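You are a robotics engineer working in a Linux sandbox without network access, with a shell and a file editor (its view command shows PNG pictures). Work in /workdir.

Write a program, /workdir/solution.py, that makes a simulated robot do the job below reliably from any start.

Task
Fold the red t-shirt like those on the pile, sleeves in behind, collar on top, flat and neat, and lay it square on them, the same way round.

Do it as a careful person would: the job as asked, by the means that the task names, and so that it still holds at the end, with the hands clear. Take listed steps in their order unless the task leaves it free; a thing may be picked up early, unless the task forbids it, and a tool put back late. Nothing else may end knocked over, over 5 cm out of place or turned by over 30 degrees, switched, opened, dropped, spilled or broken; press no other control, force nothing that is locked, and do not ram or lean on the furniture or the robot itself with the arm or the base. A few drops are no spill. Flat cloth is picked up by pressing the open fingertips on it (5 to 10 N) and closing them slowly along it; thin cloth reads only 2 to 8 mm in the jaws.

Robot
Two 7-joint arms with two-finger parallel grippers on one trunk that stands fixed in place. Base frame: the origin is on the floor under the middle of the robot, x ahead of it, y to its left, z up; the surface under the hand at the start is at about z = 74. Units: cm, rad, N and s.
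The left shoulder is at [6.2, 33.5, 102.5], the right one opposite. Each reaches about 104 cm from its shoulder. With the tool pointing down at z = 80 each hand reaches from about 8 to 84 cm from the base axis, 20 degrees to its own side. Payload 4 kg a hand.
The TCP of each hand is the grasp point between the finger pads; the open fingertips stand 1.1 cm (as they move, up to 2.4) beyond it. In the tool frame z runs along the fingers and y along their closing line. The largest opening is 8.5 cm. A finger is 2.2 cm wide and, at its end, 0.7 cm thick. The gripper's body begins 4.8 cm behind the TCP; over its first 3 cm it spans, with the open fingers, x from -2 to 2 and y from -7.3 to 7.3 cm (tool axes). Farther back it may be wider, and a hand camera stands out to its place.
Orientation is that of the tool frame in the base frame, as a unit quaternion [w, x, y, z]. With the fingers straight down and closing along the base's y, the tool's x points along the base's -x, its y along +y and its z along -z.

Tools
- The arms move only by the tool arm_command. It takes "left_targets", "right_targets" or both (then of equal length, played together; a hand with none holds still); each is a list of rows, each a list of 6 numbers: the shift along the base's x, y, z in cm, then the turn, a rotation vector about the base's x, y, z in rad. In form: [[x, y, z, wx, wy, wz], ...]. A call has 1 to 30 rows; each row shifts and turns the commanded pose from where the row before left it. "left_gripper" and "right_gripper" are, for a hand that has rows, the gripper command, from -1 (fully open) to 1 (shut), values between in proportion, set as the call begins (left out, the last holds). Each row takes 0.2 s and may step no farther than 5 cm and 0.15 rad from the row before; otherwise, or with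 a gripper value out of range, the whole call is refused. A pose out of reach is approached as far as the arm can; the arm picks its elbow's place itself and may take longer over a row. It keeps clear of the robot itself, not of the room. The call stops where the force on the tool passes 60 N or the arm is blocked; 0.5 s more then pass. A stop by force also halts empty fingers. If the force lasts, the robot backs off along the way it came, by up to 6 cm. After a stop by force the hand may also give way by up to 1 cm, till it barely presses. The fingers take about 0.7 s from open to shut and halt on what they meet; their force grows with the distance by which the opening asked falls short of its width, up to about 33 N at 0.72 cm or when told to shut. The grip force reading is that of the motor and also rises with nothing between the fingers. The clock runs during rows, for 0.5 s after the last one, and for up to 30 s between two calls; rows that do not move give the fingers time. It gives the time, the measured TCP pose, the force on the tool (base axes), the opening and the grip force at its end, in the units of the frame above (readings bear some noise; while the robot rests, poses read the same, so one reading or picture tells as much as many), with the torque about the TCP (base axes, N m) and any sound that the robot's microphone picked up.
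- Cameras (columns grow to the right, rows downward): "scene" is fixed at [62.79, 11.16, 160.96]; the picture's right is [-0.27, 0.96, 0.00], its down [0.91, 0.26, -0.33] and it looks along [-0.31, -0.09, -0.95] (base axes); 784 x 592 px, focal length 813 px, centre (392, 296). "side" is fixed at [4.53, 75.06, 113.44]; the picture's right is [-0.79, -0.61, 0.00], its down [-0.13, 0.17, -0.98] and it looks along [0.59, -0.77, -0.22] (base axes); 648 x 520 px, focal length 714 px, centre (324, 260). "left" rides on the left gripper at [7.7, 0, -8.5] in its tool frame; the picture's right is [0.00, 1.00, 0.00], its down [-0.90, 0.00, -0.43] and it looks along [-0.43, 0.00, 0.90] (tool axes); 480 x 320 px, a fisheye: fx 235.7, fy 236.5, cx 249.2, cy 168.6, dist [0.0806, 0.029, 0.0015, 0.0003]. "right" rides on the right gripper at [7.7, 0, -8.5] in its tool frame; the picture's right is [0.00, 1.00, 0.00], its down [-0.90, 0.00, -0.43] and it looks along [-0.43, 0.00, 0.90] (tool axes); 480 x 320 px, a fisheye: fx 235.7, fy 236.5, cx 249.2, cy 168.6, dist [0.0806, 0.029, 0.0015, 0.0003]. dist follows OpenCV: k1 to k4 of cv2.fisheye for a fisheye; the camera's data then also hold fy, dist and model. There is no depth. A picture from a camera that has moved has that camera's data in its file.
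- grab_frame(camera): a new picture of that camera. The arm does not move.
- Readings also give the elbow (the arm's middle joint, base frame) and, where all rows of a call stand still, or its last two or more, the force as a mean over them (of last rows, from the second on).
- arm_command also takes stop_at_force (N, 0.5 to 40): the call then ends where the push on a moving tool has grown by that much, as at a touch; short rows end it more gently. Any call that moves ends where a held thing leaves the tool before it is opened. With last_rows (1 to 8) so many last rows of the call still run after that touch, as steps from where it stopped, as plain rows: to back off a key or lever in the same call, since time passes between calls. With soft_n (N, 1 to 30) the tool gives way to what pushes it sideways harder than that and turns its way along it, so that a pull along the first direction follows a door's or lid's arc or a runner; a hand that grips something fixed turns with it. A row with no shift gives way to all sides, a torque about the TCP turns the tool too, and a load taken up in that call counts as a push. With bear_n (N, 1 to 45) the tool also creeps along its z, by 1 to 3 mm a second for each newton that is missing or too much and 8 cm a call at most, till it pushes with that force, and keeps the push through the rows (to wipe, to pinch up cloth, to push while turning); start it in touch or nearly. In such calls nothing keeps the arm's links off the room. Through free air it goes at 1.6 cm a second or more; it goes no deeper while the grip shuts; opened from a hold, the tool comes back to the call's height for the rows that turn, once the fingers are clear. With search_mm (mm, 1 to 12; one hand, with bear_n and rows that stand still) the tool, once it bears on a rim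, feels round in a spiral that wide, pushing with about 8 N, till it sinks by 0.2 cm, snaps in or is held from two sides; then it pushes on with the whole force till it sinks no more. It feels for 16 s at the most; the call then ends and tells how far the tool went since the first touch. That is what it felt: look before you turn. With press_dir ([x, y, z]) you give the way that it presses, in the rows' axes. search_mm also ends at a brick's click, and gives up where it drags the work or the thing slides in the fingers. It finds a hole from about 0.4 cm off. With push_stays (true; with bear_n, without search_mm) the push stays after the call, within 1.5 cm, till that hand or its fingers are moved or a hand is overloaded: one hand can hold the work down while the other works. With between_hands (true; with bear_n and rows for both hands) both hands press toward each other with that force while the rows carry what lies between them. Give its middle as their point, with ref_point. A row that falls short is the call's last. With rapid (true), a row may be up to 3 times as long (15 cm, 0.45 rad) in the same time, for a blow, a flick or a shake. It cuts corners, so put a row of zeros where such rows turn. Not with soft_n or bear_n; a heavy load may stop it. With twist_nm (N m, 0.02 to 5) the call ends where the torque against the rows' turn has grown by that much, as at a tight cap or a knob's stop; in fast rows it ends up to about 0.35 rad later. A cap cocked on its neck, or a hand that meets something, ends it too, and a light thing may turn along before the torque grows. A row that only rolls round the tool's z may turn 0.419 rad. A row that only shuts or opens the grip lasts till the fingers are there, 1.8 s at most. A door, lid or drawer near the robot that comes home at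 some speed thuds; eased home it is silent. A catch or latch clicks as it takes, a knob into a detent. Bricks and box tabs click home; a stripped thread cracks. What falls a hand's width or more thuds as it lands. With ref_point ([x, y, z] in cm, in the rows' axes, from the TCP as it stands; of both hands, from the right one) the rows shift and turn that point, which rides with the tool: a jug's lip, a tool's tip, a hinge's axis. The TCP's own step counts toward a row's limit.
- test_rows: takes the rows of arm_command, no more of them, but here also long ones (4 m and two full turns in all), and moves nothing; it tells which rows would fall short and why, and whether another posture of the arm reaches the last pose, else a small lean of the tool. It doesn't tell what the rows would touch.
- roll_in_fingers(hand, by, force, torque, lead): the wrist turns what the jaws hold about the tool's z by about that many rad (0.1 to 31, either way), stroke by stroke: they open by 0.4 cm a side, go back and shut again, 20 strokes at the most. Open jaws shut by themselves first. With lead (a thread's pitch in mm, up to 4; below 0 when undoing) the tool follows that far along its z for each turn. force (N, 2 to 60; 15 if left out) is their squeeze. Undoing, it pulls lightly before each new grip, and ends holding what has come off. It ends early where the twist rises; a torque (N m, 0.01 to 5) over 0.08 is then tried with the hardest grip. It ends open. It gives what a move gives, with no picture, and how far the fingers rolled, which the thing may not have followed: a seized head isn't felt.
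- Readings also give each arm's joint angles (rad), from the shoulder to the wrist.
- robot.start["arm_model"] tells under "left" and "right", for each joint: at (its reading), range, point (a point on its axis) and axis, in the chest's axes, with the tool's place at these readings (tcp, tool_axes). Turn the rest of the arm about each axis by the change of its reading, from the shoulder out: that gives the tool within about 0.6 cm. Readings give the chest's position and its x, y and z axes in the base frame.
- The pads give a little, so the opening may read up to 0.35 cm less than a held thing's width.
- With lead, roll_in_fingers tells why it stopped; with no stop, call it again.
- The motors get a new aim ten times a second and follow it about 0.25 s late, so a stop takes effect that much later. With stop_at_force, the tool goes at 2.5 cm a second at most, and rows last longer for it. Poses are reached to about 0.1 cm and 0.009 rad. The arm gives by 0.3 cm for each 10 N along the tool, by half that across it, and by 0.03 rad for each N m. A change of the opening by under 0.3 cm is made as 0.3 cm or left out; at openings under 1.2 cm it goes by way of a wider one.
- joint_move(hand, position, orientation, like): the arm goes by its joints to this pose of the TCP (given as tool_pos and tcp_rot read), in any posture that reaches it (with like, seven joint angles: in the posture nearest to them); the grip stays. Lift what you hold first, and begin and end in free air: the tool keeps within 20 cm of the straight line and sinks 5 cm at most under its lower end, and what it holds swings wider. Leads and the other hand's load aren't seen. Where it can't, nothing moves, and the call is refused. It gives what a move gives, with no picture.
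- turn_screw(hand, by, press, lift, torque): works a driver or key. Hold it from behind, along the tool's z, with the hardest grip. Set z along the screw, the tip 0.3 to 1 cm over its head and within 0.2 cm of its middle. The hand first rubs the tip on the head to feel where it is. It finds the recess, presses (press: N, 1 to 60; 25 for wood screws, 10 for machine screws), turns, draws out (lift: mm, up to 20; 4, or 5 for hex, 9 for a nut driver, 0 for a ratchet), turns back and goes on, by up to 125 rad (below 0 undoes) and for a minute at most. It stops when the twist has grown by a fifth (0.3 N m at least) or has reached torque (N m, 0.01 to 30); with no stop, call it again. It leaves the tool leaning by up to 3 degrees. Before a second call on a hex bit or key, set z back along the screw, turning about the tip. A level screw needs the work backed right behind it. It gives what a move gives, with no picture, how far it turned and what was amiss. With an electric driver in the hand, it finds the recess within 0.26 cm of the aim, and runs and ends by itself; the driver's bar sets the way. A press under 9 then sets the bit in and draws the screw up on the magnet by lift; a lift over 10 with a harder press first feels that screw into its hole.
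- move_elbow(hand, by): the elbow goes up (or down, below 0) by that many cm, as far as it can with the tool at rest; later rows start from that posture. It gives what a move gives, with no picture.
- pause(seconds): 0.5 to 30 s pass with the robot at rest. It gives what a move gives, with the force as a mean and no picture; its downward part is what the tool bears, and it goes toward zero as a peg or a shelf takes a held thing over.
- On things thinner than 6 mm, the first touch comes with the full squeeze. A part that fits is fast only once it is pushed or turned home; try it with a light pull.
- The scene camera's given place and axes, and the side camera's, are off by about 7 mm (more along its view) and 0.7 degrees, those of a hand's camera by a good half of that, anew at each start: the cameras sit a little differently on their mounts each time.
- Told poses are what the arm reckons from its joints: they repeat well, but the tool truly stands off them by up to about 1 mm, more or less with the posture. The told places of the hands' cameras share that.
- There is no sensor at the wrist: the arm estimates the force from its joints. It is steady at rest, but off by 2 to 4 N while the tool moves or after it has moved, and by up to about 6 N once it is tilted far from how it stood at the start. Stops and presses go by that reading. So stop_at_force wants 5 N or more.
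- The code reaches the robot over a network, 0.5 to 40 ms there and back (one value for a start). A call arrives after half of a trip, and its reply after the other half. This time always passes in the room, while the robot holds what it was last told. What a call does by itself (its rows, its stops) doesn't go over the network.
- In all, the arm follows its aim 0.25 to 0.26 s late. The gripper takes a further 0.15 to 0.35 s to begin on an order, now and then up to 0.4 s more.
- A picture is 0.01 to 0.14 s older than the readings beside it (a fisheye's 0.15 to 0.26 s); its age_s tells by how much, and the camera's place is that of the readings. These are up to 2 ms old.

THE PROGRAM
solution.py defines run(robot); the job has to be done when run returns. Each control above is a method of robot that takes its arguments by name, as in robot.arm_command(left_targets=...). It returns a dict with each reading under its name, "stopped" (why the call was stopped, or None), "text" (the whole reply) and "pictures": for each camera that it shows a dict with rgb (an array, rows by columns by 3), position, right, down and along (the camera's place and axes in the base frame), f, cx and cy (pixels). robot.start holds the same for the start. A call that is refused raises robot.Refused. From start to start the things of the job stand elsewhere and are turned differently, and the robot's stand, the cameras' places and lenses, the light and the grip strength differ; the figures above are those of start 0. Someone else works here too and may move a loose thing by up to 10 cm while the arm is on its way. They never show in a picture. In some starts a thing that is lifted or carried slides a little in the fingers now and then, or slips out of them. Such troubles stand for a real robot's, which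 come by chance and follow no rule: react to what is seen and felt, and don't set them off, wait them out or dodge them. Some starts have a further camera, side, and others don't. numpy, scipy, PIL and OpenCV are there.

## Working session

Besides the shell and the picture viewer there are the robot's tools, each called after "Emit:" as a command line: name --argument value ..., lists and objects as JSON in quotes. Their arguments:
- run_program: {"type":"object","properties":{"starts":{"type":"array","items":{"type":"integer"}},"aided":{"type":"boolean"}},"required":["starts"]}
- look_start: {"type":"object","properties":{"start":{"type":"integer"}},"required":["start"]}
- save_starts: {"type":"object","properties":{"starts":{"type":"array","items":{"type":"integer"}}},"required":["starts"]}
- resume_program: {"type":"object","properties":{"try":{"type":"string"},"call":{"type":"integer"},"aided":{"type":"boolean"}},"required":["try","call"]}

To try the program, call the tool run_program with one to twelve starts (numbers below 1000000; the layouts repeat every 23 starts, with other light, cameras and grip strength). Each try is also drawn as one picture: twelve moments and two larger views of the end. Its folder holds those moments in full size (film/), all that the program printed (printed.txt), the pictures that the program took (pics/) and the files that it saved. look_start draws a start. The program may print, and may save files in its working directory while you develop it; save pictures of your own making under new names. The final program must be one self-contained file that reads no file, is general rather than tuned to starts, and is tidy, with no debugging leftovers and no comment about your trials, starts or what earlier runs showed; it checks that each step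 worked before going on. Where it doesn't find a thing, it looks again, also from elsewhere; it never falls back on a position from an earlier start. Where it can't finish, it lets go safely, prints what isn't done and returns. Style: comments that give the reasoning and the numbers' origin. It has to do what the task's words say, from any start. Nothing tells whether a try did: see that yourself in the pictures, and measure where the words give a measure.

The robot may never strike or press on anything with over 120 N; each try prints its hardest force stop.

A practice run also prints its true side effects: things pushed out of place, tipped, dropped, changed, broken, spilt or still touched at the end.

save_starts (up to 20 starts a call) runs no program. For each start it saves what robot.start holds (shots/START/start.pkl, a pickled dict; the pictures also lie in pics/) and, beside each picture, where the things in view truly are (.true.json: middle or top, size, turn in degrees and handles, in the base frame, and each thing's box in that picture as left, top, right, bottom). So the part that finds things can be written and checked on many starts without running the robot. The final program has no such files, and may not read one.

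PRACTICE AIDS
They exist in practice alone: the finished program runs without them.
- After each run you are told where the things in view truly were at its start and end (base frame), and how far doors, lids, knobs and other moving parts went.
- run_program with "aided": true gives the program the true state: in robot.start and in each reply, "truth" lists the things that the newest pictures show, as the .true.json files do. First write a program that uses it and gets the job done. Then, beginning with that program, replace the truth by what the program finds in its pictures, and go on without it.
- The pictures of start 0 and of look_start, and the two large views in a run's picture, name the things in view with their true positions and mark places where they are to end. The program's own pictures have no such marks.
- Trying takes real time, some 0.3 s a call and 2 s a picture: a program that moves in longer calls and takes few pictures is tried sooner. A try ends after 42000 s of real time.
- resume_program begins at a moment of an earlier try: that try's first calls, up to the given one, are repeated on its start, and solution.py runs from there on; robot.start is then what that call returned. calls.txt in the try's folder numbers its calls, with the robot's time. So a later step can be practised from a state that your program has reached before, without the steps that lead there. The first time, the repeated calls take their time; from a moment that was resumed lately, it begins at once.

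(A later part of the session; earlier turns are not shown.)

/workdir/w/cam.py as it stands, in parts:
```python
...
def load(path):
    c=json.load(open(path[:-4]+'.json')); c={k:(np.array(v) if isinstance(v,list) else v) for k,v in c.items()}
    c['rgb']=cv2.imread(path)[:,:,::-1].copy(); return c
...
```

```bash
cd /workdir; cat w/b_vision.py
```

```text
# ---------------------------------------------------------------- seeing

CAMERA_AXES = ("right", "down", "along")


def resample(shot, points):
    """A fisheye picture's colours at these points, and how well it sees each (0: not at all)."""
    rays = (points - shot["position"]).astype(np.float32)
    x, y, z = (rays @ np.float32(shot[axis]) for axis in CAMERA_AXES)
    off_axis = np.hypot(x, y) + 1e-6
    theta = np.arctan2(off_axis, z)
    scale = theta * np.polyval(np.r_[shot["dist"][::-1], 1].astype(np.float32), theta ** 2) / off_axis
    col = np.float32(shot["cx"] + shot["f"] * scale * x)
    row = np.float32(shot["cy"] + shot["fy"] * scale * y)
    rgb = cv2.remap(np.ascontiguousarray(shot["rgb"][..., :3]), col, row, cv2.INTER_LINEAR)
    # The hand's own fingers fill the picture from 25 rows under its centre on.
    border = np.minimum(np.minimum(col, shot["rgb"].shape[1] - 1 - col), np.minimum(row, shot["cy"] + 22 - row))
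    distance = length(rays)
    weight = np.clip(border / 12, 0, 1) * (rays[..., 2] / distance) ** 4 * (30 / distance) ** 2
    for centre, radius in shot["balls"]:
        to_ball = np.float32(centre - shot["position"])
        nearest = np.clip(rays @ to_ball / distance, 0, distance)
        weight[to_ball @ to_ball - 2 * nearest * (rays @ to_ball) / distance + nearest ** 2 < radius ** 2] = 0
    return rgb, weight


def chroma(rgb):
    """log(R/G) and log(G/B): these stay the same in light and shade."""
    return -np.diff(np.log(np.float32(rgb) + 4), axis=-1)


def redness(rgb):
    """1 for the shirt, 0 for all else. log(RB/G^2) is about 0.6 for red and 0 or less for wood."""
    tint = chroma(rgb)
    return np.clip((np.minimum(tint[..., 0] - tint[..., 1], tint[..., 0] - 0.2) - 0.1) / 0.3, 0, 1)


def disc(radius):
    return cv2.getStructuringElement(cv2.MORPH_ELLIPSE, (2 * int(radius) + 1,) * 2)


def remounted(shot, error):
    """The picture's data with the camera shifted (cm) and turned (rad) along its own axes."""
    axes = np.array([shot[name] for name in CAMERA_AXES])
    turned = Rotation.from_rotvec(error[3:] @ axes).apply(axes)
    return dict(shot, position=shot["position"] + error[:3] @ axes, **dict(zip(CAMERA_AXES, turned)))


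def mount_errors(shots, points, bare, cell):
    """The error of each hand camera's mount: that which makes the grain of the bare table fall
    on the same places in all pictures. Least squares, from coarse to fine."""
    expected = np.tile([0.4, 0.4, 0.4, 0.006, 0.006, 0.006], 2)     # 4 mm and 0.35 degrees
    errors = np.zeros(12)
    for blur in np.array([0.8, 0.8, 0.8, 0.5, 0.5, 0.5, 0.3, 0.3, 0.3]) / cell:
        grains, weights, slopes = [], [], []
        for shot in shots:
            own = slice(0, 6) if shot["hand"] == LEFT else slice(6, 12)
            shot = remounted(shot, errors[own])
            rgb, weight = resample(shot, points)
            light, valid = np.log(rgb.sum(-1, dtype=np.float32) + 30), np.float32(bare & (weight > 0))
            fine, coarse = (cv2.GaussianBlur(light * valid, (0, 0), s) / (cv2.GaussianBlur(valid, (0, 0), s) + 1e-6)
                            for s in (blur, 2 * blur))
            grain, weight = fine - coarse, np.sqrt(weight) * cv2.erode(valid, disc(3 * blur))
            # How the grain at each point changes if the ray to it shifts or turns with the camera.
            rays, (dx, dy) = (points - shot["position"])[::2, ::2], np.array(np.gradient(grain, cell))[:, ::2, ::2]
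            change = np.dstack([-dx, -dy, (dx * rays[..., 0] + dy * rays[..., 1]) / rays[..., 2]])
            axes = np.array([shot[name] for name in CAMERA_AXES])
            slope = np.zeros(dx.shape + (12,))
            slope[..., own] = np.dstack([change @ axes.T, np.cross(rays, change) @ axes.T])
            grains.append(grain[::2, ::2, None]), weights.append(weight[::2, ::2, None]), slopes.append(slope)
        weights = np.array(weights)
        both = np.concatenate([slopes, grains], -1)
        both -= (both * weights).sum(0) / (weights.sum(0) + 1e-9)
        # Shadows and glints differ between the pictures, and count less.
        rows = (both * np.sqrt(weights / (1 + (both[..., 12:] / 0.01) ** 2)))[weights[..., 0] > 0] / 0.05
        normal = rows.T @ rows
        errors -= np.linalg.solve(normal[:12, :12] + np.diag(expected ** -2.0), normal[:12, 12] + errors / expected ** 2)
    return {LEFT: errors[:6], RIGHT: errors[6:]}


class TopView:
    """Several pictures thrown onto the level z and merged, as if seen from straight above."""

    def __init__(self, shots, centre, half, z, cell=0.2):
        self.cell, self.z, self.origin = cell, z, np.asarray(centre[:2], float) - half
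        steps = np.arange(0, 2 * half, cell)
        self.xy = self.origin + lattice(steps, steps)
        points = np.dstack([self.xy, np.full(self.xy.shape[:2], z)])
        self.layers = [resample(shot, points) for shot in shots]
        self.weight = sum(weight for _, weight in self.layers)

    def merged(self, score):
        return sum(score(rgb) * weight for rgb, weight in self.layers) / (self.weight + 1e-9)

    def at(self, image, points):
        """The image's values at points of the base frame."""
        index = np.rint((np.asarray(points) - self.origin) / self.cell).astype(int)
        index = np.clip(index, 0, image.shape[0] - 1)
        return image[index[..., 0], index[..., 1]]

    def shape(self, mask, thinnest=0.4):
        """The largest patch of a mask, or None if there is none."""
        mask = cv2.morphologyEx(np.uint8(mask), cv2.MORPH_OPEN, disc(thinnest / self.cell))
        contours, _ = cv2.findContours(mask, cv2.RETR_EXTERNAL, cv2.CHAIN_APPROX_NONE)
        contour = max(contours, key=cv2.contourArea, default=None)
        if contour is None or cv2.contourArea(contour) * self.cell ** 2 < 40:
            return None
        return Shape(self, contour)

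    def red(self):
        return self.shape(self.merged(redness) > 0.5)


class Shape:
    """A patch on a top view, with its outline running anticlockwise in steps of STEP."""

    STEP = 0.5

    def __init__(self, view, contour):
        self.view = view
        self.mask = cv2.drawContours(np.zeros(view.weight.shape, np.uint8), [contour], 0, 1, -1)
        self.area = self.mask.sum() * view.cell ** 2
        self.middle = view.xy[self.mask > 0].mean(0)
        inner, outer = (cv2.distanceTransform(m, cv2.DIST_L2, 5) for m in (self.mask, 1 - self.mask))
        self.signed = (inner - outer - (self.mask - 0.5)) * view.cell
        points = view.origin + contour[:, 0, ::-1] * view.cell
        if cv2.contourArea(np.float32(points), True) < 0:
            points = points[::-1]
        points = sum(np.roll(points, k, 0) for k in range(-2, 3)) / 5
        self.outline = along_line(np.vstack([points, points[:1]]), self.STEP)

    def depth(self, points):
        """How far inside the outline the points lie (below 0: outside)."""
        return self.view.at(self.signed, points)

    def whole(self):
        """Whether the pictures show all round the patch."""
        unseen = np.pad(self.view.weight[1:-1, 1:-1] <= 0, 1, constant_values=True)
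        return not (unseen & (self.signed > -1)).any()

    def edge(self, start, direction):
        """The point where a ray from inside leaves the patch."""
        ray = start + np.arange(0, 60, 0.1)[:, None] * direction
        return ray[np.argmax(self.depth(ray) < 0)]

    def corners(self, least=0.8):
        """Indices of the outline's points where it turns by over `least` rad within 3.5 cm."""
        k = int(3.5 / self.STEP)
        turn = wrap(angle(np.roll(self.outline, -k, 0) - self.outline)
                    - angle(self.outline - np.roll(self.outline, k, 0)))
        around = np.max([np.roll(turn, shift) for shift in range(-k, k + 1)], 0)
        return np.flatnonzero((turn >= around) & (turn > least))

    def inside_of(self, tip, by):
        """The point `by` in from a tip, toward the middle of the cloth round it, and that direction."""
        near = tip + lattice(*[np.arange(-4, 4.1, 0.25)] * 2).reshape(-1, 2)
        near = near[(length(near - tip) < 4) & (self.depth(near) > 0)]
        inward = angle(near.mean(0) - tip)
        return tip + by * unit(inward), inward

    def fit(self, border, place, shift, turn):
        """The place, near the given one, that lays the border on the outline, and the mean misfit."""
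        for _ in range(4):
            steps = np.linspace(-1, 1, 13)
            grid = np.stack(np.meshgrid(shift * steps, shift * steps, turn * steps), -1).reshape(-1, 3)
            points = placed((place + grid)[:, None], border)
            # Beyond 2 cm a point belongs to some other edge, and must not pull.
            misfit = np.minimum(np.abs(self.depth(points)), 2).mean(1) + 1e-3 * length(grid[:, :2])
            place = place + grid[np.argmin(misfit)]
            shift, turn = shift / 3, turn / 3
        return place, misfit.min()


class Box:
    """A rectangle on the table: its place (middle and direction) and size."""

    def __init__(self, place, long, wide):
        self.place, self.long, self.wide = place, long, wide

    def distance(self, points):
        """How far points lie outside it (below 0: inside)."""
        beyond = np.abs(seen_from(self.place, points)) - (self.long / 2, self.wide / 2)
        return length(np.maximum(beyond, 0)) + np.minimum(beyond.max(-1), 0)


def find_table_and_pile(view, shirt):
    """The table top as a Box, and the patch on it that is neither wood nor red (or None)."""
    tint = np.dstack([view.merged(lambda rgb: chroma(rgb)[..., k]) for k in (0, 1)])
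    wood = np.median(tint[(length(view.xy - shirt.middle) < 35) & (view.weight > 0)], axis=0)
    warmth = tint @ wood / (wood @ wood)
    light = view.merged(lambda rgb: np.log(rgb.sum(-1) + 30.0))
    dyed = (length(tint - warmth[..., None].clip(0, 1) * wood) > 0.3) & (view.weight > 0)
    plain = (view.weight > 0) & (cv2.dilate(np.uint8(dyed), disc(3 / view.cell)) == 0)
    # Going out from the shirt in each direction, the table ends at the first long straight line
    # across which colour and brightness jump: by 0.4 or more, where planks and shadows give 0.25.
    out, across, turns = np.arange(4, 120, 0.5), np.arange(-30, 30.1, 2), np.radians(np.arange(360))
    edges = []
    for turn in turns:
        points = placed(np.r_[shirt.middle, turn], lattice(out, across))
        warm, bright, known = (view.at(image, points) for image in (warmth, light, plain))
        jump = (warm[:-4] - warm[4:] + np.abs(bright[:-4] - bright[4:])) * (known[:-4] & known[4:])
        line = np.percentile(jump, 40, axis=1)
        first = np.argmax(line >= min(0.35, 0.9 * line.max()))
        at = first + np.argmax(line[first:first + 5])
        edges.append((out[at + 2], np.minimum(jump[at], 1).mean()) if line[at] > 0.15 else (out[-1], 0))
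    edges = np.array(edges).reshape(4, 90, 2)
    best = np.argmax(edges[..., 1].sum(0))
    ahead, left, behind, right = edges[:, best, 0]
    middle = placed(np.r_[shirt.middle, turns[best]], ((ahead - behind) / 2, (left - right) / 2))
    table = Box(np.r_[middle, turns[best]], ahead + behind, left + right)
    other = (length(tint - wood) > 0.3) & (view.weight > 0) & (table.distance(view.xy) < -2) & (shirt.signed < -1)
    return table, view.shape(other & dyed, thinnest=4) or view.shape(other, thinnest=6)


def folded_outline(long, wide):
    """A folded shirt round its middle. The shoulders slope by 2 cm and the neck dips by 1.1."""
    u, v = long / 2, wide / 2
    half = [(-u, 0), (0.5 - u, v - 1.2), (2 - u, v - 0.6), (u - 2, v), (u - 1, 6.2), (u, 5.1), (u - 0.8, 2.8), (u - 1.1, 0)]
    return along_line(half + [(a, -b) for a, b in half[-2::-1]], 0.7)


class Folded(Box):
    """The box of a folded shirt, directed toward its collar."""

    def __init__(self, shape):
        self.shape = shape
        square = np.radians(cv2.minAreaRect(np.float32(shape.outline))[2])
        fits = []
        for turn in square + np.arange(4) * np.pi / 2:
            place = np.r_[shape.middle, wrap(turn)]
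            own = seen_from(place, shape.outline)
            place[:2] = placed(place, (own.min(0) + own.max(0)) / 2)
            size = np.ptp(own, axis=0)
            fits.append((*shape.fit(folded_outline(*size), place, 1.0, 0.1), size))
        fits.sort(key=lambda fit: fit[1])
        self.place, self.misfit, (self.long, self.wide) = fits[0]
        self.sure = fits[1][1] / fits[0][1]


# The red shirt laid flat, measured in pictures of it.
SHIRT_LENGTH = 43.0     # hem to the collar's tips
SHIRT_WIDTH = 30.5


def find_hem(shirt, toward_collar=None):
    """The hem's left and right corner if it lies free: a straight edge of the shirt's width
    between two corners, with cloth behind it and none beside it. Otherwise None."""
    best, outline = (1.7, None), shirt.outline
    corners = shirt.corners(0.6)
    for i in corners:
        for j in corners:
            span = length(outline[j] - outline[i])
            count = (j - i) % len(outline)
            if not 23 < span < 34 or count * shirt.STEP > 1.25 * span:
                continue
            place = np.r_[outline[j], angle(outline[j] - outline[i]) + np.pi / 2]
            bow = np.abs(seen_from(place, np.roll(outline, -i, 0)[:count])[:, 0]).max()
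            behind = shirt.depth(placed(place, lattice(np.arange(3, 14), np.linspace(3, span - 3, 12)))) > 0
            beside = shirt.depth(placed(place, lattice(np.arange(0, 7), [-6, -4, span + 4, span + 6]))) > 0
            doubt = bow / 3 + 8 * (1 - behind.mean()) + 3 * beside.mean() + abs(span - SHIRT_WIDTH + 1) / 5
            if toward_collar is not None:
                doubt += 0.6 * abs(wrap(place[2] - toward_collar))
            if doubt < best[0]:
                best = (doubt, (outline[i], outline[j]))
    return best[1]


def seam_strength(view, curve, places):
    """For each place of a curve, how much darker the cloth is on it than 0.6 cm to either side."""
    brightness = cv2.GaussianBlur(view.merged(lambda rgb: np.log(rgb.sum(-1) + 12.0)), (0, 0), 0.15 / view.cell)
    normal = unit(angle(np.gradient(curve, axis=0)) + np.pi / 2)
    on, inner, outer = (view.at(brightness, placed(places[:, None], curve + k * normal)) for k in (0, -0.6, 0.6))
    return np.clip(np.minimum(inner, outer) - on, -0.04, 0.04).mean(1)


def find_neck(view, guess):
    """The front neckline's place (midway between the collar's tips) near a guess, and how
    clearly it stands out from the plain cloth, in standard deviations."""
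    arc = np.linspace(-1.25, 1.25, 31)
    curve = np.stack([-5.6 * np.cos(arc), 5.7 * np.sin(arc)], -1)
    grid = np.stack(np.meshgrid(np.arange(-2.5, 2.6, 0.2), np.arange(-4, 4.1, 0.2), [0]), -1).reshape(-1, 3)
    places = np.c_[placed(guess, grid[:, :2]), guess[2] + grid[:, 2]]
    strength = seam_strength(view, curve, places)
    spread = 1.5 * np.median(np.abs(strength - np.median(strength)))
    return places[np.argmax(strength)], (strength.max() - np.median(strength)) / spread
```

```bash
cd /workdir/w; cat build.sh x_log.py x_var.py x_b7.py mock2.py p3.py p4.py
```

```text
#!/bin/bash
# build.sh minutes extra-files...
m=$1; shift
cd /workdir/w; cat a_motion.py b_vision.py c_job.py x_log.py "$@" > /workdir/solution.py
echo "DEADLINE=$(( $(date +%s) + m*60 ))" >> /workdir/solution.py

# ======== development logging
import time, traceback, json
_log=open('log.txt','a'); _n=[0]; _truth={}; _t0=time.time()
def LOG(*a):
    _log.write(' '.join(str(np.round(x,2).tolist()) if isinstance(x,(np.ndarray,float,np.floating)) else str(x) for x in a)+'\n'); _log.flush()
def DRAW(name,view,shape=None,pts=(),lines=()):
    im=sum(rgb*w[...,None] for rgb,w in view.layers)/(view.weight[...,None]+1e-9)
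    im=np.ascontiguousarray(np.uint8(im)[::-1,::-1,::-1]); n=im.shape[0]
    px=lambda p: tuple(int(round(v)) for v in (n-1-(np.asarray(p)[:2]-view.origin)/view.cell)[::-1])
    for sh in ([] if shape is None else shape if isinstance(shape,list) else [shape]):
        for p in sh.outline[::2]: cv2.circle(im,px(p),0,(0,255,255),-1)
    for p in pts: cv2.circle(im,px(p),3,(255,0,0),1)
    for l in lines:
        for p in l: cv2.circle(im,px(p),0,(255,255,255),-1)
    _n[0]+=1; cv2.imwrite('d%02d_%s.png'%(_n[0],name),im)
def _wrap(cls,name,before=None,after=None):
    f=getattr(cls,name)
    def g(self,*a,**k):
        if before: before(self,*a,**k)
        r=f(self,*a,**k)
        if after: after(self,r,*a,**k)
        return r
    setattr(cls,name,g)
def _red():
    t=_truth.get('red'); return '' if not t else 'TRUTH c%s n%s open %s top %s'%(t['own_corners'],t['neck'],t['lies_open'],t['top_z'])
def SCENE(s,name):
    for cam in ('scene','side'):
        if cam in s.arms.robot.start['pictures']:
            im=s.arms.robot.grab_frame(camera=cam)['pictures'][cam]['rgb']; _n[0]+=1; cv2.imwrite('d%02d_%s_%s.jpg'%(_n[0],name,cam),np.ascontiguousarray(im[...,2::-1]))
_stage=['']; SOFT=()
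def HOOK(s,n,m):
    r=s.arms.robot.r
    if n in type(r).__dict__: getattr(r,n)(m,s)
def _begin(m):
    def f(s,*a,**k):
        _stage[0]=m; LOG('##',m,'t',s.arms.reading['time'],'real',round(time.time()-_t0)); HOOK(s,'on_begin',m)
    return f
for _m in ('survey','clear_pile','draw_out','lay_by_corners','lay_by_hem','turn_over','spread_sleeves','fold_side','fold_in_half','lay_on_pile','check_result','put_down'):
    _wrap(Job,_m,before=_begin(_m),after=(lambda m:lambda s,r,*a,**k:HOOK(s,'on_end',m))(_m))
_wrap(Job,'survey',after=lambda s,r:(DRAW('survey',s.shirt.view,[s.shirt],[r]),LOG('table',s.table.place,s.table.long,s.table.wide)))
_wrap(Job,'feel_height',after=lambda s,r,*a:LOG('height',r,a[0]))
_wrap(Job,'calibrate',after=lambda s,r,*a:LOG('mount',*[s.arms.mount[h]*[1,1,1,57,57,57] for h in HANDS]))
def _pile(s,r,*a):
    p=s.pile; t=_truth.get('teal'); DRAW('pile',p.shape.view,p.shape,lines=[placed(p.place,folded_outline(p.long,p.wide))])
    LOG('pile',p.place,p.long,p.wide,'misfit',p.misfit,'sure',p.sure,*(('err',seen_from(np.r_[t['centre'][:2],np.radians(t['yaw']+90)],p.place[:2]),np.degrees(wrap(p.place[2]-np.radians(t['yaw']+90)))) if t else ()))
_wrap(Job,'look_at_pile',after=_pile)
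_wrap(Job,'look_at_shirt',after=lambda s,r,*a,**k:(DRAW('shirt_'+_stage[0],r.view,r),LOG('shirt area',r.area,_red())))
_wrap(Planner,'best_place',after=lambda s,r,c,*steps:LOG('place',r,'cost',s.crowding(r[None],along_line(c+c[:1],7))[0],*[f(r[None])[0] for f in steps]))
_wrap(Job,'pinch',before=lambda s,g,*a,**k:(DRAW('pinch_'+_stage[0],s.shirt.view,s.shirt,[p for p,_ in g.values()]),LOG('pinch',*[x for h,(p,a) in g.items() for x in (h,p,a)])),
      after=lambda s,r,g,*a,**k:LOG('   got',*[(s.arms.opening(h),s.arms.reading[h+'_gripper_force'],np.round(length(s.arms.aim[h][4:]),2).item()) for h in g]))
def _locate(s,r):
    own=seen_from(s.place,s.shirt.outline)
    LOG('   = place',s.place,'misfit',r,'ends',np.array([own[:,0].min(),own[:,0].max()]),'wide',np.array([own[:,1].max(),own[:,1].min()]),'edges',*[np.array([s.edge_at(u,k) for u in (19,10,0,-10,-16)]).round(1) for k in (1,-1)],_red())
    if _stage[0]!='lay_by_hem': SCENE(s,_stage[0])
_wrap(Job,'locate',after=_locate)
_wrap(Job,'neckline',after=lambda s,r:LOG('   = front',r))
def _packet(s,r):
    LOG('   = packet',s.place,'size',s.packet.long,s.packet.wide,'misfit',s.shirt.fit(folded_outline(s.packet.long,s.packet.wide),s.place,.3,.02)[1],'edges',*[np.array([s.edge_at(u,k) for u in (7,3,0,-7)]).round(1) for k in (1,-1)],_red()); SCENE(s,'packet')
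_wrap(Job,'check_packet',after=_packet)
_wrap(Job,'lead',after=lambda s,r,*a:_stage[0] in ('spread_sleeves','lay_on_pile','fold_side') and (LOG('   led',_red()),SCENE(s,'led_'+_stage[0])))
def _result(s,r):
    own=seen_from(s.pile.place,s.shirt.outline); LOG('   = result lo',own.min(0),'hi',own.max(0),'pile',np.array([s.pile.long,s.pile.wide])/2,'area',s.shirt.area,_red())
    LOG(json.dumps(_truth)); DRAW('result',s.shirt.view,s.shirt,lines=[placed(s.pile.place,folded_outline(s.pile.long,s.pile.wide))]); SCENE(s,'result')
_wrap(Job,'check_result',after=_result)
_fh=find_hem
def find_hem(*a):
    r=_fh(*a); LOG('hem',None if r is None else np.array(r)); return r
_ch=cheapest
def cheapest(c):
    r=_ch(c); LOG('choice',r,c[r][0]); return r
_rq=require
def require(ok,why):
    if not ok and why in SOFT: LOG('SOFT',why)
    else: _rq(ok,why)
_init=Mishap.__init__
Mishap.__init__=lambda s,*a:(LOG('MISHAP',*a),_init(s,*a))[1]
class _Late(BaseException): pass
class _Spy:
    def __init__(s,robot): s.r=robot; s.start=robot.start; s.Refused=robot.Refused; s.t=robot.start['time']; s.see(robot.start)
    def see(s,r):
        for t in r.get('truth',[]) or []:
            for k in ('red','teal','grey'):
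                if k+' t-shirt' in t['name']: _truth[k]=t
    def grab_frame(s,**a):
        r=s.r.grab_frame(**a); s.see(r); return r
    def __getattr__(s,n): return getattr(s.r,n)
    def joint_move(s,**a):
        r=s.r.joint_move(**a); h=a['hand']; LOG('joint_move',r['time'],r['stopped'],r[h+'_tool_pos'],r[h+'_joint angles']); s.t=r['time']; return r
    def arm_command(s,**a):
        if time.time()>DEADLINE: raise _Late()
        t=time.time(); r=s.r.arm_command(**a); hs=[h for h in HANDS if h+'_targets' in a]
        LOG(f"  t={r['time']} dt={r['time']-s.t:.1f} rows={len(a[hs[0]+'_targets'])} real={time.time()-t:.0f}",r['stopped'] or '',*[f"{h[0].upper()} {r[h+'_tool_pos']} F{r[h+'_force']} w={r[h+'_gripper_width']} g={r[h+'_gripper_force']} J{np.round(r[h+'_joint angles'],1).tolist()}".replace(', ',',') for h in hs])
        s.t=r['time']
        for l in r['text'].split('\n'):
            if l and not any(l.startswith(x) for x in ('time','left_','right_','chest','left joints','right joints')): LOG('      !',l)
        if 'out of reach' in r['text']: LOG('      !!',r['text'].replace('\n',' | '))
        return r
_run=run
def run(robot):
    try:
        spy=_Spy(robot); main(spy)
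    except _Late: LOG('LATE'); print('LATE')
    except Exception: LOG(traceback.format_exc()); print(traceback.format_exc()[-400:])
    LOG('END real',round(time.time()-_t0))
def main(robot): _run(robot)

_HEAP={0:53.6,1:65.7,2:62.7,3:51.0,4:65.4,5:59.5,6:56.3,7:62.1,8:49.0,9:63.3,10:41.0,11:56.4,12:52.0,13:67.9,14:57.7,15:59.9,16:48.8,17:60.9,18:62.3,19:63.6,20:66.2,21:52.0,22:68.4}
_PILE={0:(58.7,-20.1),1:(66.9,-8),2:(67.1,-50),3:(47.5,-30.7),4:(57.3,-22.4),5:(51.6,-26.6),6:(48.2,-31.2),7:(61.3,-37.2),8:(47.2,-29.7),9:(53.1,-34.7),10:(53,-47.5),11:(60.3,-34.7),12:(56.6,-53.2),13:(48.9,-61.2),14:(65.1,-16.2),15:(43.6,-25.9),16:(54.8,-57.4),17:(52.3,-29.2),18:(58.9,-37.6),19:(68.7,-0.6),20:(58.5,-35.3),21:(45.1,-38.9),22:(76.6,-31.4)}
def _layout(job):
    return min(_PILE,key=lambda k:np.hypot(*(np.array(_PILE[k])-job.pile.place[:2]))+abs(_HEAP[k]-job.shirt.middle[0])/4)
def _vary(job,r):
    k=_layout(job); v=VARIANTS.get(k,{}); globals().update(v); LOG('layout',k,v)
    if v.get('NO_SPREAD'): Job.spread_sleeves=lambda s:None
_wrap(Job,'get_bearings',after=_vary)
SOFT=("the shirt lies askew","a side fold is not straight","the folded shirt is not square","the folded shirt is not of the pile's size","the shirt does not lie square on the pile","the pile is not covered")
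ATTEMPTS=1
VARIANTS={}
_B=dict(SPREAD_V=17.8,SPREAD_LIFT=8.0); _C=dict(SPREAD_LIFT=14.0,SPREAD_LEAN=0.0); _D=dict(NO_SPREAD=True); _E=dict(SPREAD_V=15.5,SPREAD_LEAN=0.3)
VARIANTS={1:dict(CUFF_AT=-12.0),13:dict(CUFF_ARC=0.85),16:dict(CUFF_ARC=0.55),3:dict(PITCH=0.5,CUFF_ARC=0.85),
19:dict(_B,PITCH=0.5),10:dict(_B,SIDE_OPENING=3.4,SCOOP=0.2,CUFF_AT=-12.0),22:dict(_C,PITCH=0.0),11:dict(_C,PITCH=0.0),
2:dict(_D),4:dict(_D,SIDE_OPENING=4.6,SCOOP=0.6),12:dict(_E,CUFF_ARC=0.55),0:dict(_E,SIDE_OPENING=3.4,SCOOP=0.2)}
"""stand-in robot with a drawn scene, for catching coding, reach and clearance errors"""
import pickle,json,sys,os,numpy as np,cv2,runpy
from scipy.spatial.transform import Rotation as Rot
SH={'left':np.array([6.2,33.4,102.5]),'right':np.array([6.2,-33.4,102.5])}
U=lambda a:np.array([np.cos(a),np.sin(a)])
def pl(p,pts): pts=np.array(pts,float); return p[:2]+pts[:,:1]*U(p[2])+pts[:,1:]*U(p[2]+np.pi/2)
def sym(h): return h+[(a,-b) for a,b in h[::-1]]
FLAT=sym([(-21.5,0),(-21.5,15.3),(3.3,15.3),(2.6,19.8),(11,24.2),(17.3,13),(20.3,6.4),(21.5,5.3),(19.9,0)])
PILE=sym([(-11,0),(-11,8.9),(8.8,8.9),(9.8,6.2),(11,5.1),(9.4,0)])
cc,rr=np.meshgrid(np.arange(480.),np.arange(320.)); a=(cc-249.2)/235.7; b=(rr-168.6)/236.5; td=np.hypot(a,b)+1e-9
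T=np.linspace(0,1.4,500); th=np.interp(td,T*(1+.0806*T**2+.029*T**4+.0015*T**6+.0003*T**8),T)
RAY=np.dstack([np.sin(th)*a/td,np.sin(th)*b/td,np.cos(th)])
def segd(a,b,c,d):
    t=np.linspace(0,1,12)[:,None]; return np.linalg.norm((a+(b-a)*t)[:,None]-(c+(d-c)*t)[None],axis=-1).min()
class Robot:
    class Refused(Exception): pass
    def __init__(s,n):
        s.start=pickle.load(open(f'/workdir/shots/{n}/start.pkl','rb')); s.r=dict(s.start); s.r['text']='time'; s.g={'left':8.5,'right':8.5}
        f=f'/workdir/w/scenes/{n}.pkl'
        if os.path.exists(f): d=pickle.load(open(f,'rb')); s.hull,s.pile,s.red=d['hull'],d['pile'],d['heap']
        else: s.hull=np.array([(27,-73),(97,-73),(97,63),(27,63)]); s.pile=np.array([47.5,-30.7,-.03]); s.red=pl(np.array([51,-1,0.]),[(10,-10),(3,12),(-11,3),(-6,-8)])
        s.stage=0; s.name=''; s.worst={}; s.shut={}; s.awake=0; s.last=-9; s.start['truth']=s.truth(); s.start['pictures']={}; s.pose=None; s.high=np.zeros(2)
    def truth(s): return [dict(name='red t-shirt',own_corners=[[0,0,0]]*4,neck=[0,0,0],lies_open=0,top_z=0),dict(name='folded teal t-shirt',centre=s.pile[:2].tolist(),yaw=np.degrees(s.pile[2])-90)]
    def joint_move(s,hand,position,orientation,like):
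        s.r=dict(s.r); s.r[hand+'_tool_pos']=position; s.r[hand+'_tcp_rot']=orientation; s.r[hand+'_joint angles']=like; return s.r
    def note(s,k,v):
        if v>s.worst.get(k,(-1e9,))[0]: s.worst[k]=(round(float(v),2),s.name[:9],s.r['time'])
    def limbs(s,h,p,M):
        z=M.as_matrix()[:,2]; w=p-30.95*z; d=w-SH[h]; L=np.linalg.norm(d); s.note('stretch',L); s.note('-near',-L); s.r['time']>4 and s.note('-sing',-np.linalg.norm(d-(0,0,42.1)))
        a=np.arccos(np.clip((L*L+31.45**2-42.1**2)/(2*L*31.45),-1,1)); u=d/L; v=np.array([0,0,1.])-u*u[2]; v/=np.linalg.norm(v)
        fore=u*np.cos(a)-v*np.sin(a); s.note('j6',np.arccos(fore@z))
        ax=np.cross(fore,z); x0=np.cross(z,ax); x=M.as_matrix()[:,0]
        if s.r['time']>8 and np.linalg.norm(ax)>.3: s.note('j7',abs(np.arctan2(np.cross(x0,x)@z,x0@x)))
        for q in ((7.7+2,0,-8.5),(0,6.5,-5.5),(0,-6.5,-5.5)):
            q=p+M.apply(q); s.note('-low',74-q[2])
        c=p+M.apply((8,0,-9)); hull=np.float32(s.hull)
        for q in (c,p):
            if q[0]>60 or q[1]>45: s.note('outside',-cv2.pointPolygonTest(hull,(float(q[0]),float(q[1])),True))
        return [(p-4*z,w),(w,w-31.45*fore),(p-9*z,c-M.apply((3,0,0)))]
    def arm_command(s,**a):
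        r=dict(s.r); r['stopped']=None; P={}; hs=[h for h in SH if h+'_targets' in a]; n=len(a[hs[0]+'_targets']); json.dumps(a)
        for h in SH: q=r[h+'_tcp_rot']; P[h]=[np.array(r[h+'_tool_pos'],float),Rot.from_quat(q[1:]+q[:1])]
        opened=[]
        for h in hs:
            assert len(a[h+'_targets'])==n<=30
            if h+'_gripper' in a:
                assert -1<=a[h+'_gripper']<=1; w=(1-a[h+'_gripper'])*4.25
                if w==0 and P[h][0][2]<82: s.shut[h]=P[h][0][:2]+2.4*P[h][1].apply((0,0,1))[:2]
                elif w>0 and h in s.shut: opened.append(h)
                r[h+'_gripper_width']=w if w>0 else .3
        if len(opened)==2: s.released({h:P[h][0][:2]+2.4*P[h][1].apply((0,0,1))[:2] for h in SH})
        if len(opened)==1 and s.stage==0: s.red=pl(np.r_[P['right'][0][:2],s.dirn],[(2,0),(-30,7),(-42,2),(-30,-7)])
        for h in opened: del s.shut[h]
        for i in range(n):
            for h in hs:
                w=a[h+'_targets'][i]; k=3 if a.get('rapid') else 1; assert np.linalg.norm(w[:3])<=5*k and np.linalg.norm(w[3:])<=.15*k
                P[h]=[P[h][0]+w[:3],Rot.from_rotvec(w[3:])*P[h][1]]
                if 'stop_at_force' in a:
                    top=78.2 if np.linalg.norm(P[h][0][:2]-s.pile[:2])<9 else 74
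                    if P[h][0][2]<top+2.4: P[h][0][2]=top+2.4; r['stopped']='touch'
                elif n==1 and abs(w[2]+.4)<1e-3: P[h][0][2]+=.4
            if len(s.shut)==2 and P['left'][0][2]>100: s.high=(P['left'][0][:2]+P['right'][0][:2])/2
            A,B=(s.limbs(h,*P[h]) for h in SH); G=np.array([[segd(*x,*y) for x in A] for y in B]); s.note("-gap",-G.min()); G.min()<11.5 and os.environ.get("V") and print(s.name,s.r["time"],i,n,G.round(0).tolist(),*[(P[h][0].round(0).tolist(),P[h][1].apply((0,0,1))[:2].round(2).tolist(),P[h][1].apply((1,0,0))[:2].round(1).tolist()) for h in SH])
            if r['stopped']: break
        for h in SH:
            q=P[h][1].as_quat().tolist(); r[h+'_tool_pos']=P[h][0].tolist(); r[h+'_tcp_rot']=q[3:]+q[:3]; r[h+'_elbow']=s.limbs(h,*P[h])[1][1].tolist()
        if len(s.shut)==1 and s.stage==0:
            h=next(iter(s.shut)); p=P[h][0][:2]; d=p-np.array(s.r[h+'_tool_pos'][:2])
            s.dirn=np.arctan2(d[1],d[0])
            if 84<P[h][0][2]<88 and 4<np.linalg.norm(d)<12: s.red=pl(np.r_[p,np.arctan2(d[1],d[0])],[(0,0),(-30,7),(-42,2),(-30,-7)])
        for h in SH: r[h+'_force']=[0,0,33*max(0,(78.2 if np.linalg.norm(P[h][0][:2]-s.pile[:2])<9 else 74)+2.4-P[h][0][2])]
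        dt=.5+.2*n; r['time']=round(r['time']+dt,1)
        if s.shut: s.last=r['time']; s.awake+=dt
        s.r=r; return r
    def released(s,P):
        m=(P['left']+P['right'])/2; d=P['left']-P['right']; t=np.arctan2(d[1],d[0])-np.pi/2; s.stage+=1; s.awake+=2.5
        way=np.sign((m-s.high)@U(t))
        k=1
        if s.stage==1: s.k=k; s.red=pl(np.r_[m,t],np.array([(4,22),(0,17),(1,-20),(-1,-23),(-22,-8),(-22,-12),(-32,-8),(-25,9)])*(1,k))
        if s.stage==2: s.red=pl(np.r_[m,t],np.array(sym([(2,0),(2,22),(-4,16),(-27,15),(-27,0)]))*(way,1))
        if s.stage==3: s.under=way<0; s.pose=np.r_[m-19.8*way*U(t),t]; s.local=np.array(FLAT)*(-way,1); s.red=pl(s.pose,s.local)
    def on_begin(s,m,job): s.name=m
    def on_end(s,m,job):
        if m=='fold_side':
            s.pose=job.place.copy(); s.local[:,1]=np.minimum(s.local[:,1],9.4) if job.folded[-1]>0 else np.maximum(s.local[:,1],-9.4); s.red=pl(s.pose,s.local)
        if m=='fold_in_half': s.red=pl(job.place,np.array(PILE)*(1.02,1.07))
        if m=='lay_on_pile': s.stage=8; s.red=pl(s.pile,PILE)
    def grab_frame(s,camera):
        h=camera; q=s.r[h+'_tcp_rot']; M=Rot.from_quat(q[1:]+q[:1]); pos=s.r[h+'_tool_pos']+M.apply((7.7,0,-8.5))
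        ax=M.apply([(0,1,0),(-.903,0,-.43),(-.43,0,.903)]); ray=RAY@ax; im=np.full((320,480,3),(150,145,130),np.uint8)
        for poly,z,col in ((s.hull,74,(200,160,110)),(pl(s.pile,PILE),77.2,(60,140,130)),(s.red,79 if s.stage>=8 else 74.4,(170,65,60))):
            m=np.zeros((2400,2400),np.uint8); cv2.fillPoly(m,[np.int32(np.array(poly)*10+1200)],1)
            t=(z-pos[2])/np.minimum(ray[...,2],-1e-3); xy=np.int32(np.clip((pos[:2]+ray[...,:2]*t[...,None])*10+1200,0,2399)); im[m[xy[...,1],xy[...,0]]>0]=col
        im=np.uint8(np.clip(im+np.random.randn(320,480,3)*3,0,255))
        return {'truth':s.truth(),'pictures':{h:dict(rgb=im,position=pos.tolist(),right=ax[0].tolist(),down=ax[1].tolist(),along=ax[2].tolist(),f=235.7,fy=236.5,cx=249.2,cy=168.6,dist=[.0806,.029,.0015,.0003],model='fisheye')}}
if __name__=='__main__':
    for n in sys.argv[1:]:
        d=f'/tmp/mock/{n}'; os.system(f'rm -rf {d}; mkdir -p {d}'); os.chdir(d)
        r=Robot(int(n)); runpy.run_path('/workdir/solution.py')['run'](r); print(n,'st',r.stage,'aw',round(r.awake),*[f'{k}={v[0]}@{v[1]}' for k,v in r.worst.items()],*[l[6:].strip().replace(', ',',') for l in open('log.txt') if l.startswith(('place','choice'))],flush=True)
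import pickle,time,sys
for f in ('a_motion','b_vision','c_job'): exec(open(f'/workdir/w/{f}.py').read())
exec(sys.argv[1])
for k in map(int,sys.argv[2:]):
    try: d=pickle.load(open(f'/workdir/w/scenes/{k}.pkl','rb'))
    except: d=dict(hull=np.array([(27,-73),(97,-73),(97,63),(27,63)]),pile=np.array([47.5,-30.7,-.03]))
    (cx,cy),(w,h),a=cv2.minAreaRect(np.float32(d['hull'])); table=Box(np.array([cx,cy,np.radians(a)]),w,h); pile=Box(d['pile'],21.7,18)
    P=Planner(table,pile); t0=time.time()
    c=mirrored([(HALF + 2, 16), (0, 17), (-10, 22), (-HALF - 4, 14)])
    f=lambda p: side_by_side(p, 20, 13.5, 1) + side_by_side(p, -28, 13.5, 44)
    p=P.best_place(c,f,lambda p: least(P.fold_costs(p,[])))[None]
    print(k,p[0].round(1),'room %.1f lay %.1f'%(P.crowding(p,along_line(c+c[:1],7))[0],f(p)[0]),end=' ')
    taken=[]
    for i in range(3):
        fc=P.fold_costs(p,taken); w=cheapest(fc); print(w,least(fc).round(1),end=' '); taken.append(w[0]); p=np.c_[placed(p,(0,w[0]*w[1])),p[:,2]]
    print(P.packet_costs(p).round(1),'%.0fs'%(time.time()-t0),flush=True)
import pickle,time,sys
for f in ('a_motion','b_vision','c_job'): exec(open(f'/workdir/w/{f}.py').read())
ims=[]
FLAT=mirrored([(21.5,0),(21.5,15.3),(-3.3,15.3),(-2.6,19.8),(-11,24.2),(-17.3,13),(-20.3,6.4),(-21.5,5.3),(-19.9,0)])
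for a in sys.argv[1:]:
    k,*ps=a.split(':'); d=pickle.load(open(f'/workdir/w/scenes/{k}.pkl','rb'))
    im=np.full((480,640,3),255,np.uint8); px=lambda p:np.int32(np.c_[320-3*np.atleast_2d(p)[:,1],440-3*np.atleast_2d(p)[:,0]])
    cv2.polylines(im,[px(np.array(d['hull'],float))],1,(0,100,200),1); cv2.fillPoly(im,[px(placed(d['pile'],folded_outline(22.9,18.9)))],(150,150,0))
    for h,c in (('left',(255,0,0)),('right',(0,160,0))):
        for r in (2,33,70.8,80.6,89.6): cv2.circle(im,tuple(px(SHOULDER[h][:2])[0].tolist()),int(3*r),c,1)
    for p in ps: cv2.polylines(im,[px(placed(np.array(eval(p),float),FLAT))],1,(0,0,255),1)
    cv2.putText(im,k,(5,20),0,.7,(0,0,0),2); ims.append(im)
while len(ims)%3: ims.append(ims[0]*0)
cv2.imwrite('s.png',np.vstack([np.hstack(ims[i:i+3]) for i in range(0,len(ims),3)]))
```

```bash
cd /workdir/w; time python3 p3.py "" 1 19 13 22 2>&1; ls scenes
```

```text
1 [66.  36.  -1.1] room 0.0 lay 5.8 (-1, 8, 'left', 0) [33.5] (1, 8, 'left', 0.8) [30.1] (-1, 6, 'left', 0) [9.8] [8.3] 5s
19 [64.  30.   0.3] room 10.3 lay 2.6 (-1, 20, 'right', 0) [61.7] (1, 17, 'right', 0) [41.9] (-1, 0, 'right', 0) [39.3] [16.9] 3s
13 [ 74.  -34.    1.1] room 6.3 lay 6.8 (1, 14, 'right', 0.8) [123.9] (-1, 8, 'right', 0.8) [45.6] (1, 3, 'right', 0) [19.2] [13.9] 3s
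22 [72.   8.   0.4] room 0.3 lay 1.4 (1, 20, 'right', 0.8) [23.5] (-1, 14, 'right', 0) [16.8] (1, 0, 'right', 0) [10.9] [9.7] 7s
0.pkl
1.pkl
10.pkl
11.pkl
12.pkl
13.pkl
14.pkl
15.pkl
16.pkl
17.pkl
18.pkl
19.pkl
2.pkl
20.pkl
21.pkl
22.pkl
3.pkl
4.pkl
5.pkl
6.pkl
7.pkl
8.pkl
9.pkl
real	0m19.929s
user	0m19.786s
sys	0m0.272s
```

```bash
cd /workdir/w; python3 p4.py 1:66,36,-1.1 19:64,30,0.3 13:74,-34,1.1 22:72,8,0.4 4 14; python3 - <<E
import pickle,numpy as np,cv2
for k in range(23):
    d=pickle.load(open(f'/workdir/w/scenes/{k}.pkl','rb'))
    (cx,cy),(w,h),a=cv2.minAreaRect(np.float32(d['hull']))
    print(k,np.round(cv2.boxPoints(((cx,cy),(w,h),a))).tolist())
E
```

```text
0 [[27.0, -63.0], [98.0, -63.0], [98.0, 72.0], [27.0, 72.0]]
1 [[37.0, -43.0], [109.0, -43.0], [109.0, 94.0], [37.0, 94.0]]
2 [[32.0, -84.0], [104.0, -84.0], [104.0, 53.0], [32.0, 53.0]]
3 [[27.0, -72.0], [99.0, -72.0], [99.0, 63.0], [27.0, 63.0]]
4 [[37.0, -69.0], [110.0, -69.0], [110.0, 69.0], [37.0, 69.0]]
5 [[26.0, -68.0], [99.0, -68.0], [99.0, 66.0], [26.0, 66.0]]
6 [[26.0, -73.0], [98.0, -73.0], [98.0, 63.0], [26.0, 63.0]]
7 [[30.0, -83.0], [101.0, -84.0], [104.0, 53.0], [32.0, 54.0]]
8 [[25.0, -63.0], [97.0, -64.0], [99.0, 72.0], [27.0, 73.0]]
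9 [[36.0, -73.0], [109.0, -73.0], [109.0, 62.0], [36.0, 62.0]]
10 [[20.0, -76.0], [93.0, -76.0], [93.0, 58.0], [20.0, 58.0]]
11 [[27.0, -76.0], [98.0, -76.0], [98.0, 58.0], [27.0, 58.0]]
12 [[27.0, -135.0], [99.0, -135.0], [99.0, 43.0], [27.0, 43.0]]
13 [[-36.0, -104.0], [16.0, -155.0], [143.0, -23.0], [91.0, 27.0]]
14 [[32.0, -58.0], [103.0, -58.0], [103.0, 79.0], [32.0, 79.0]]
15 [[27.0, -63.0], [98.0, -63.0], [98.0, 74.0], [27.0, 74.0]]
16 [[21.0, -136.0], [93.0, -136.0], [93.0, 47.0], [21.0, 47.0]]
17 [[31.0, 67.0], [31.0, -67.0], [102.0, -67.0], [102.0, 67.0]]
18 [[32.0, -81.0], [104.0, -81.0], [104.0, 53.0], [32.0, 53.0]]
19 [[37.0, -33.0], [108.0, -33.0], [108.0, 166.0], [37.0, 166.0]]
20 [[36.0, -73.0], [108.0, -73.0], [108.0, 64.0], [36.0, 64.0]]
21 [[20.0, -77.0], [93.0, -77.0], [93.0, 59.0], [20.0, 59.0]]
22 [[42.0, -78.0], [114.0, -78.0], [114.0, 57.0], [42.0, 57.0]]
```

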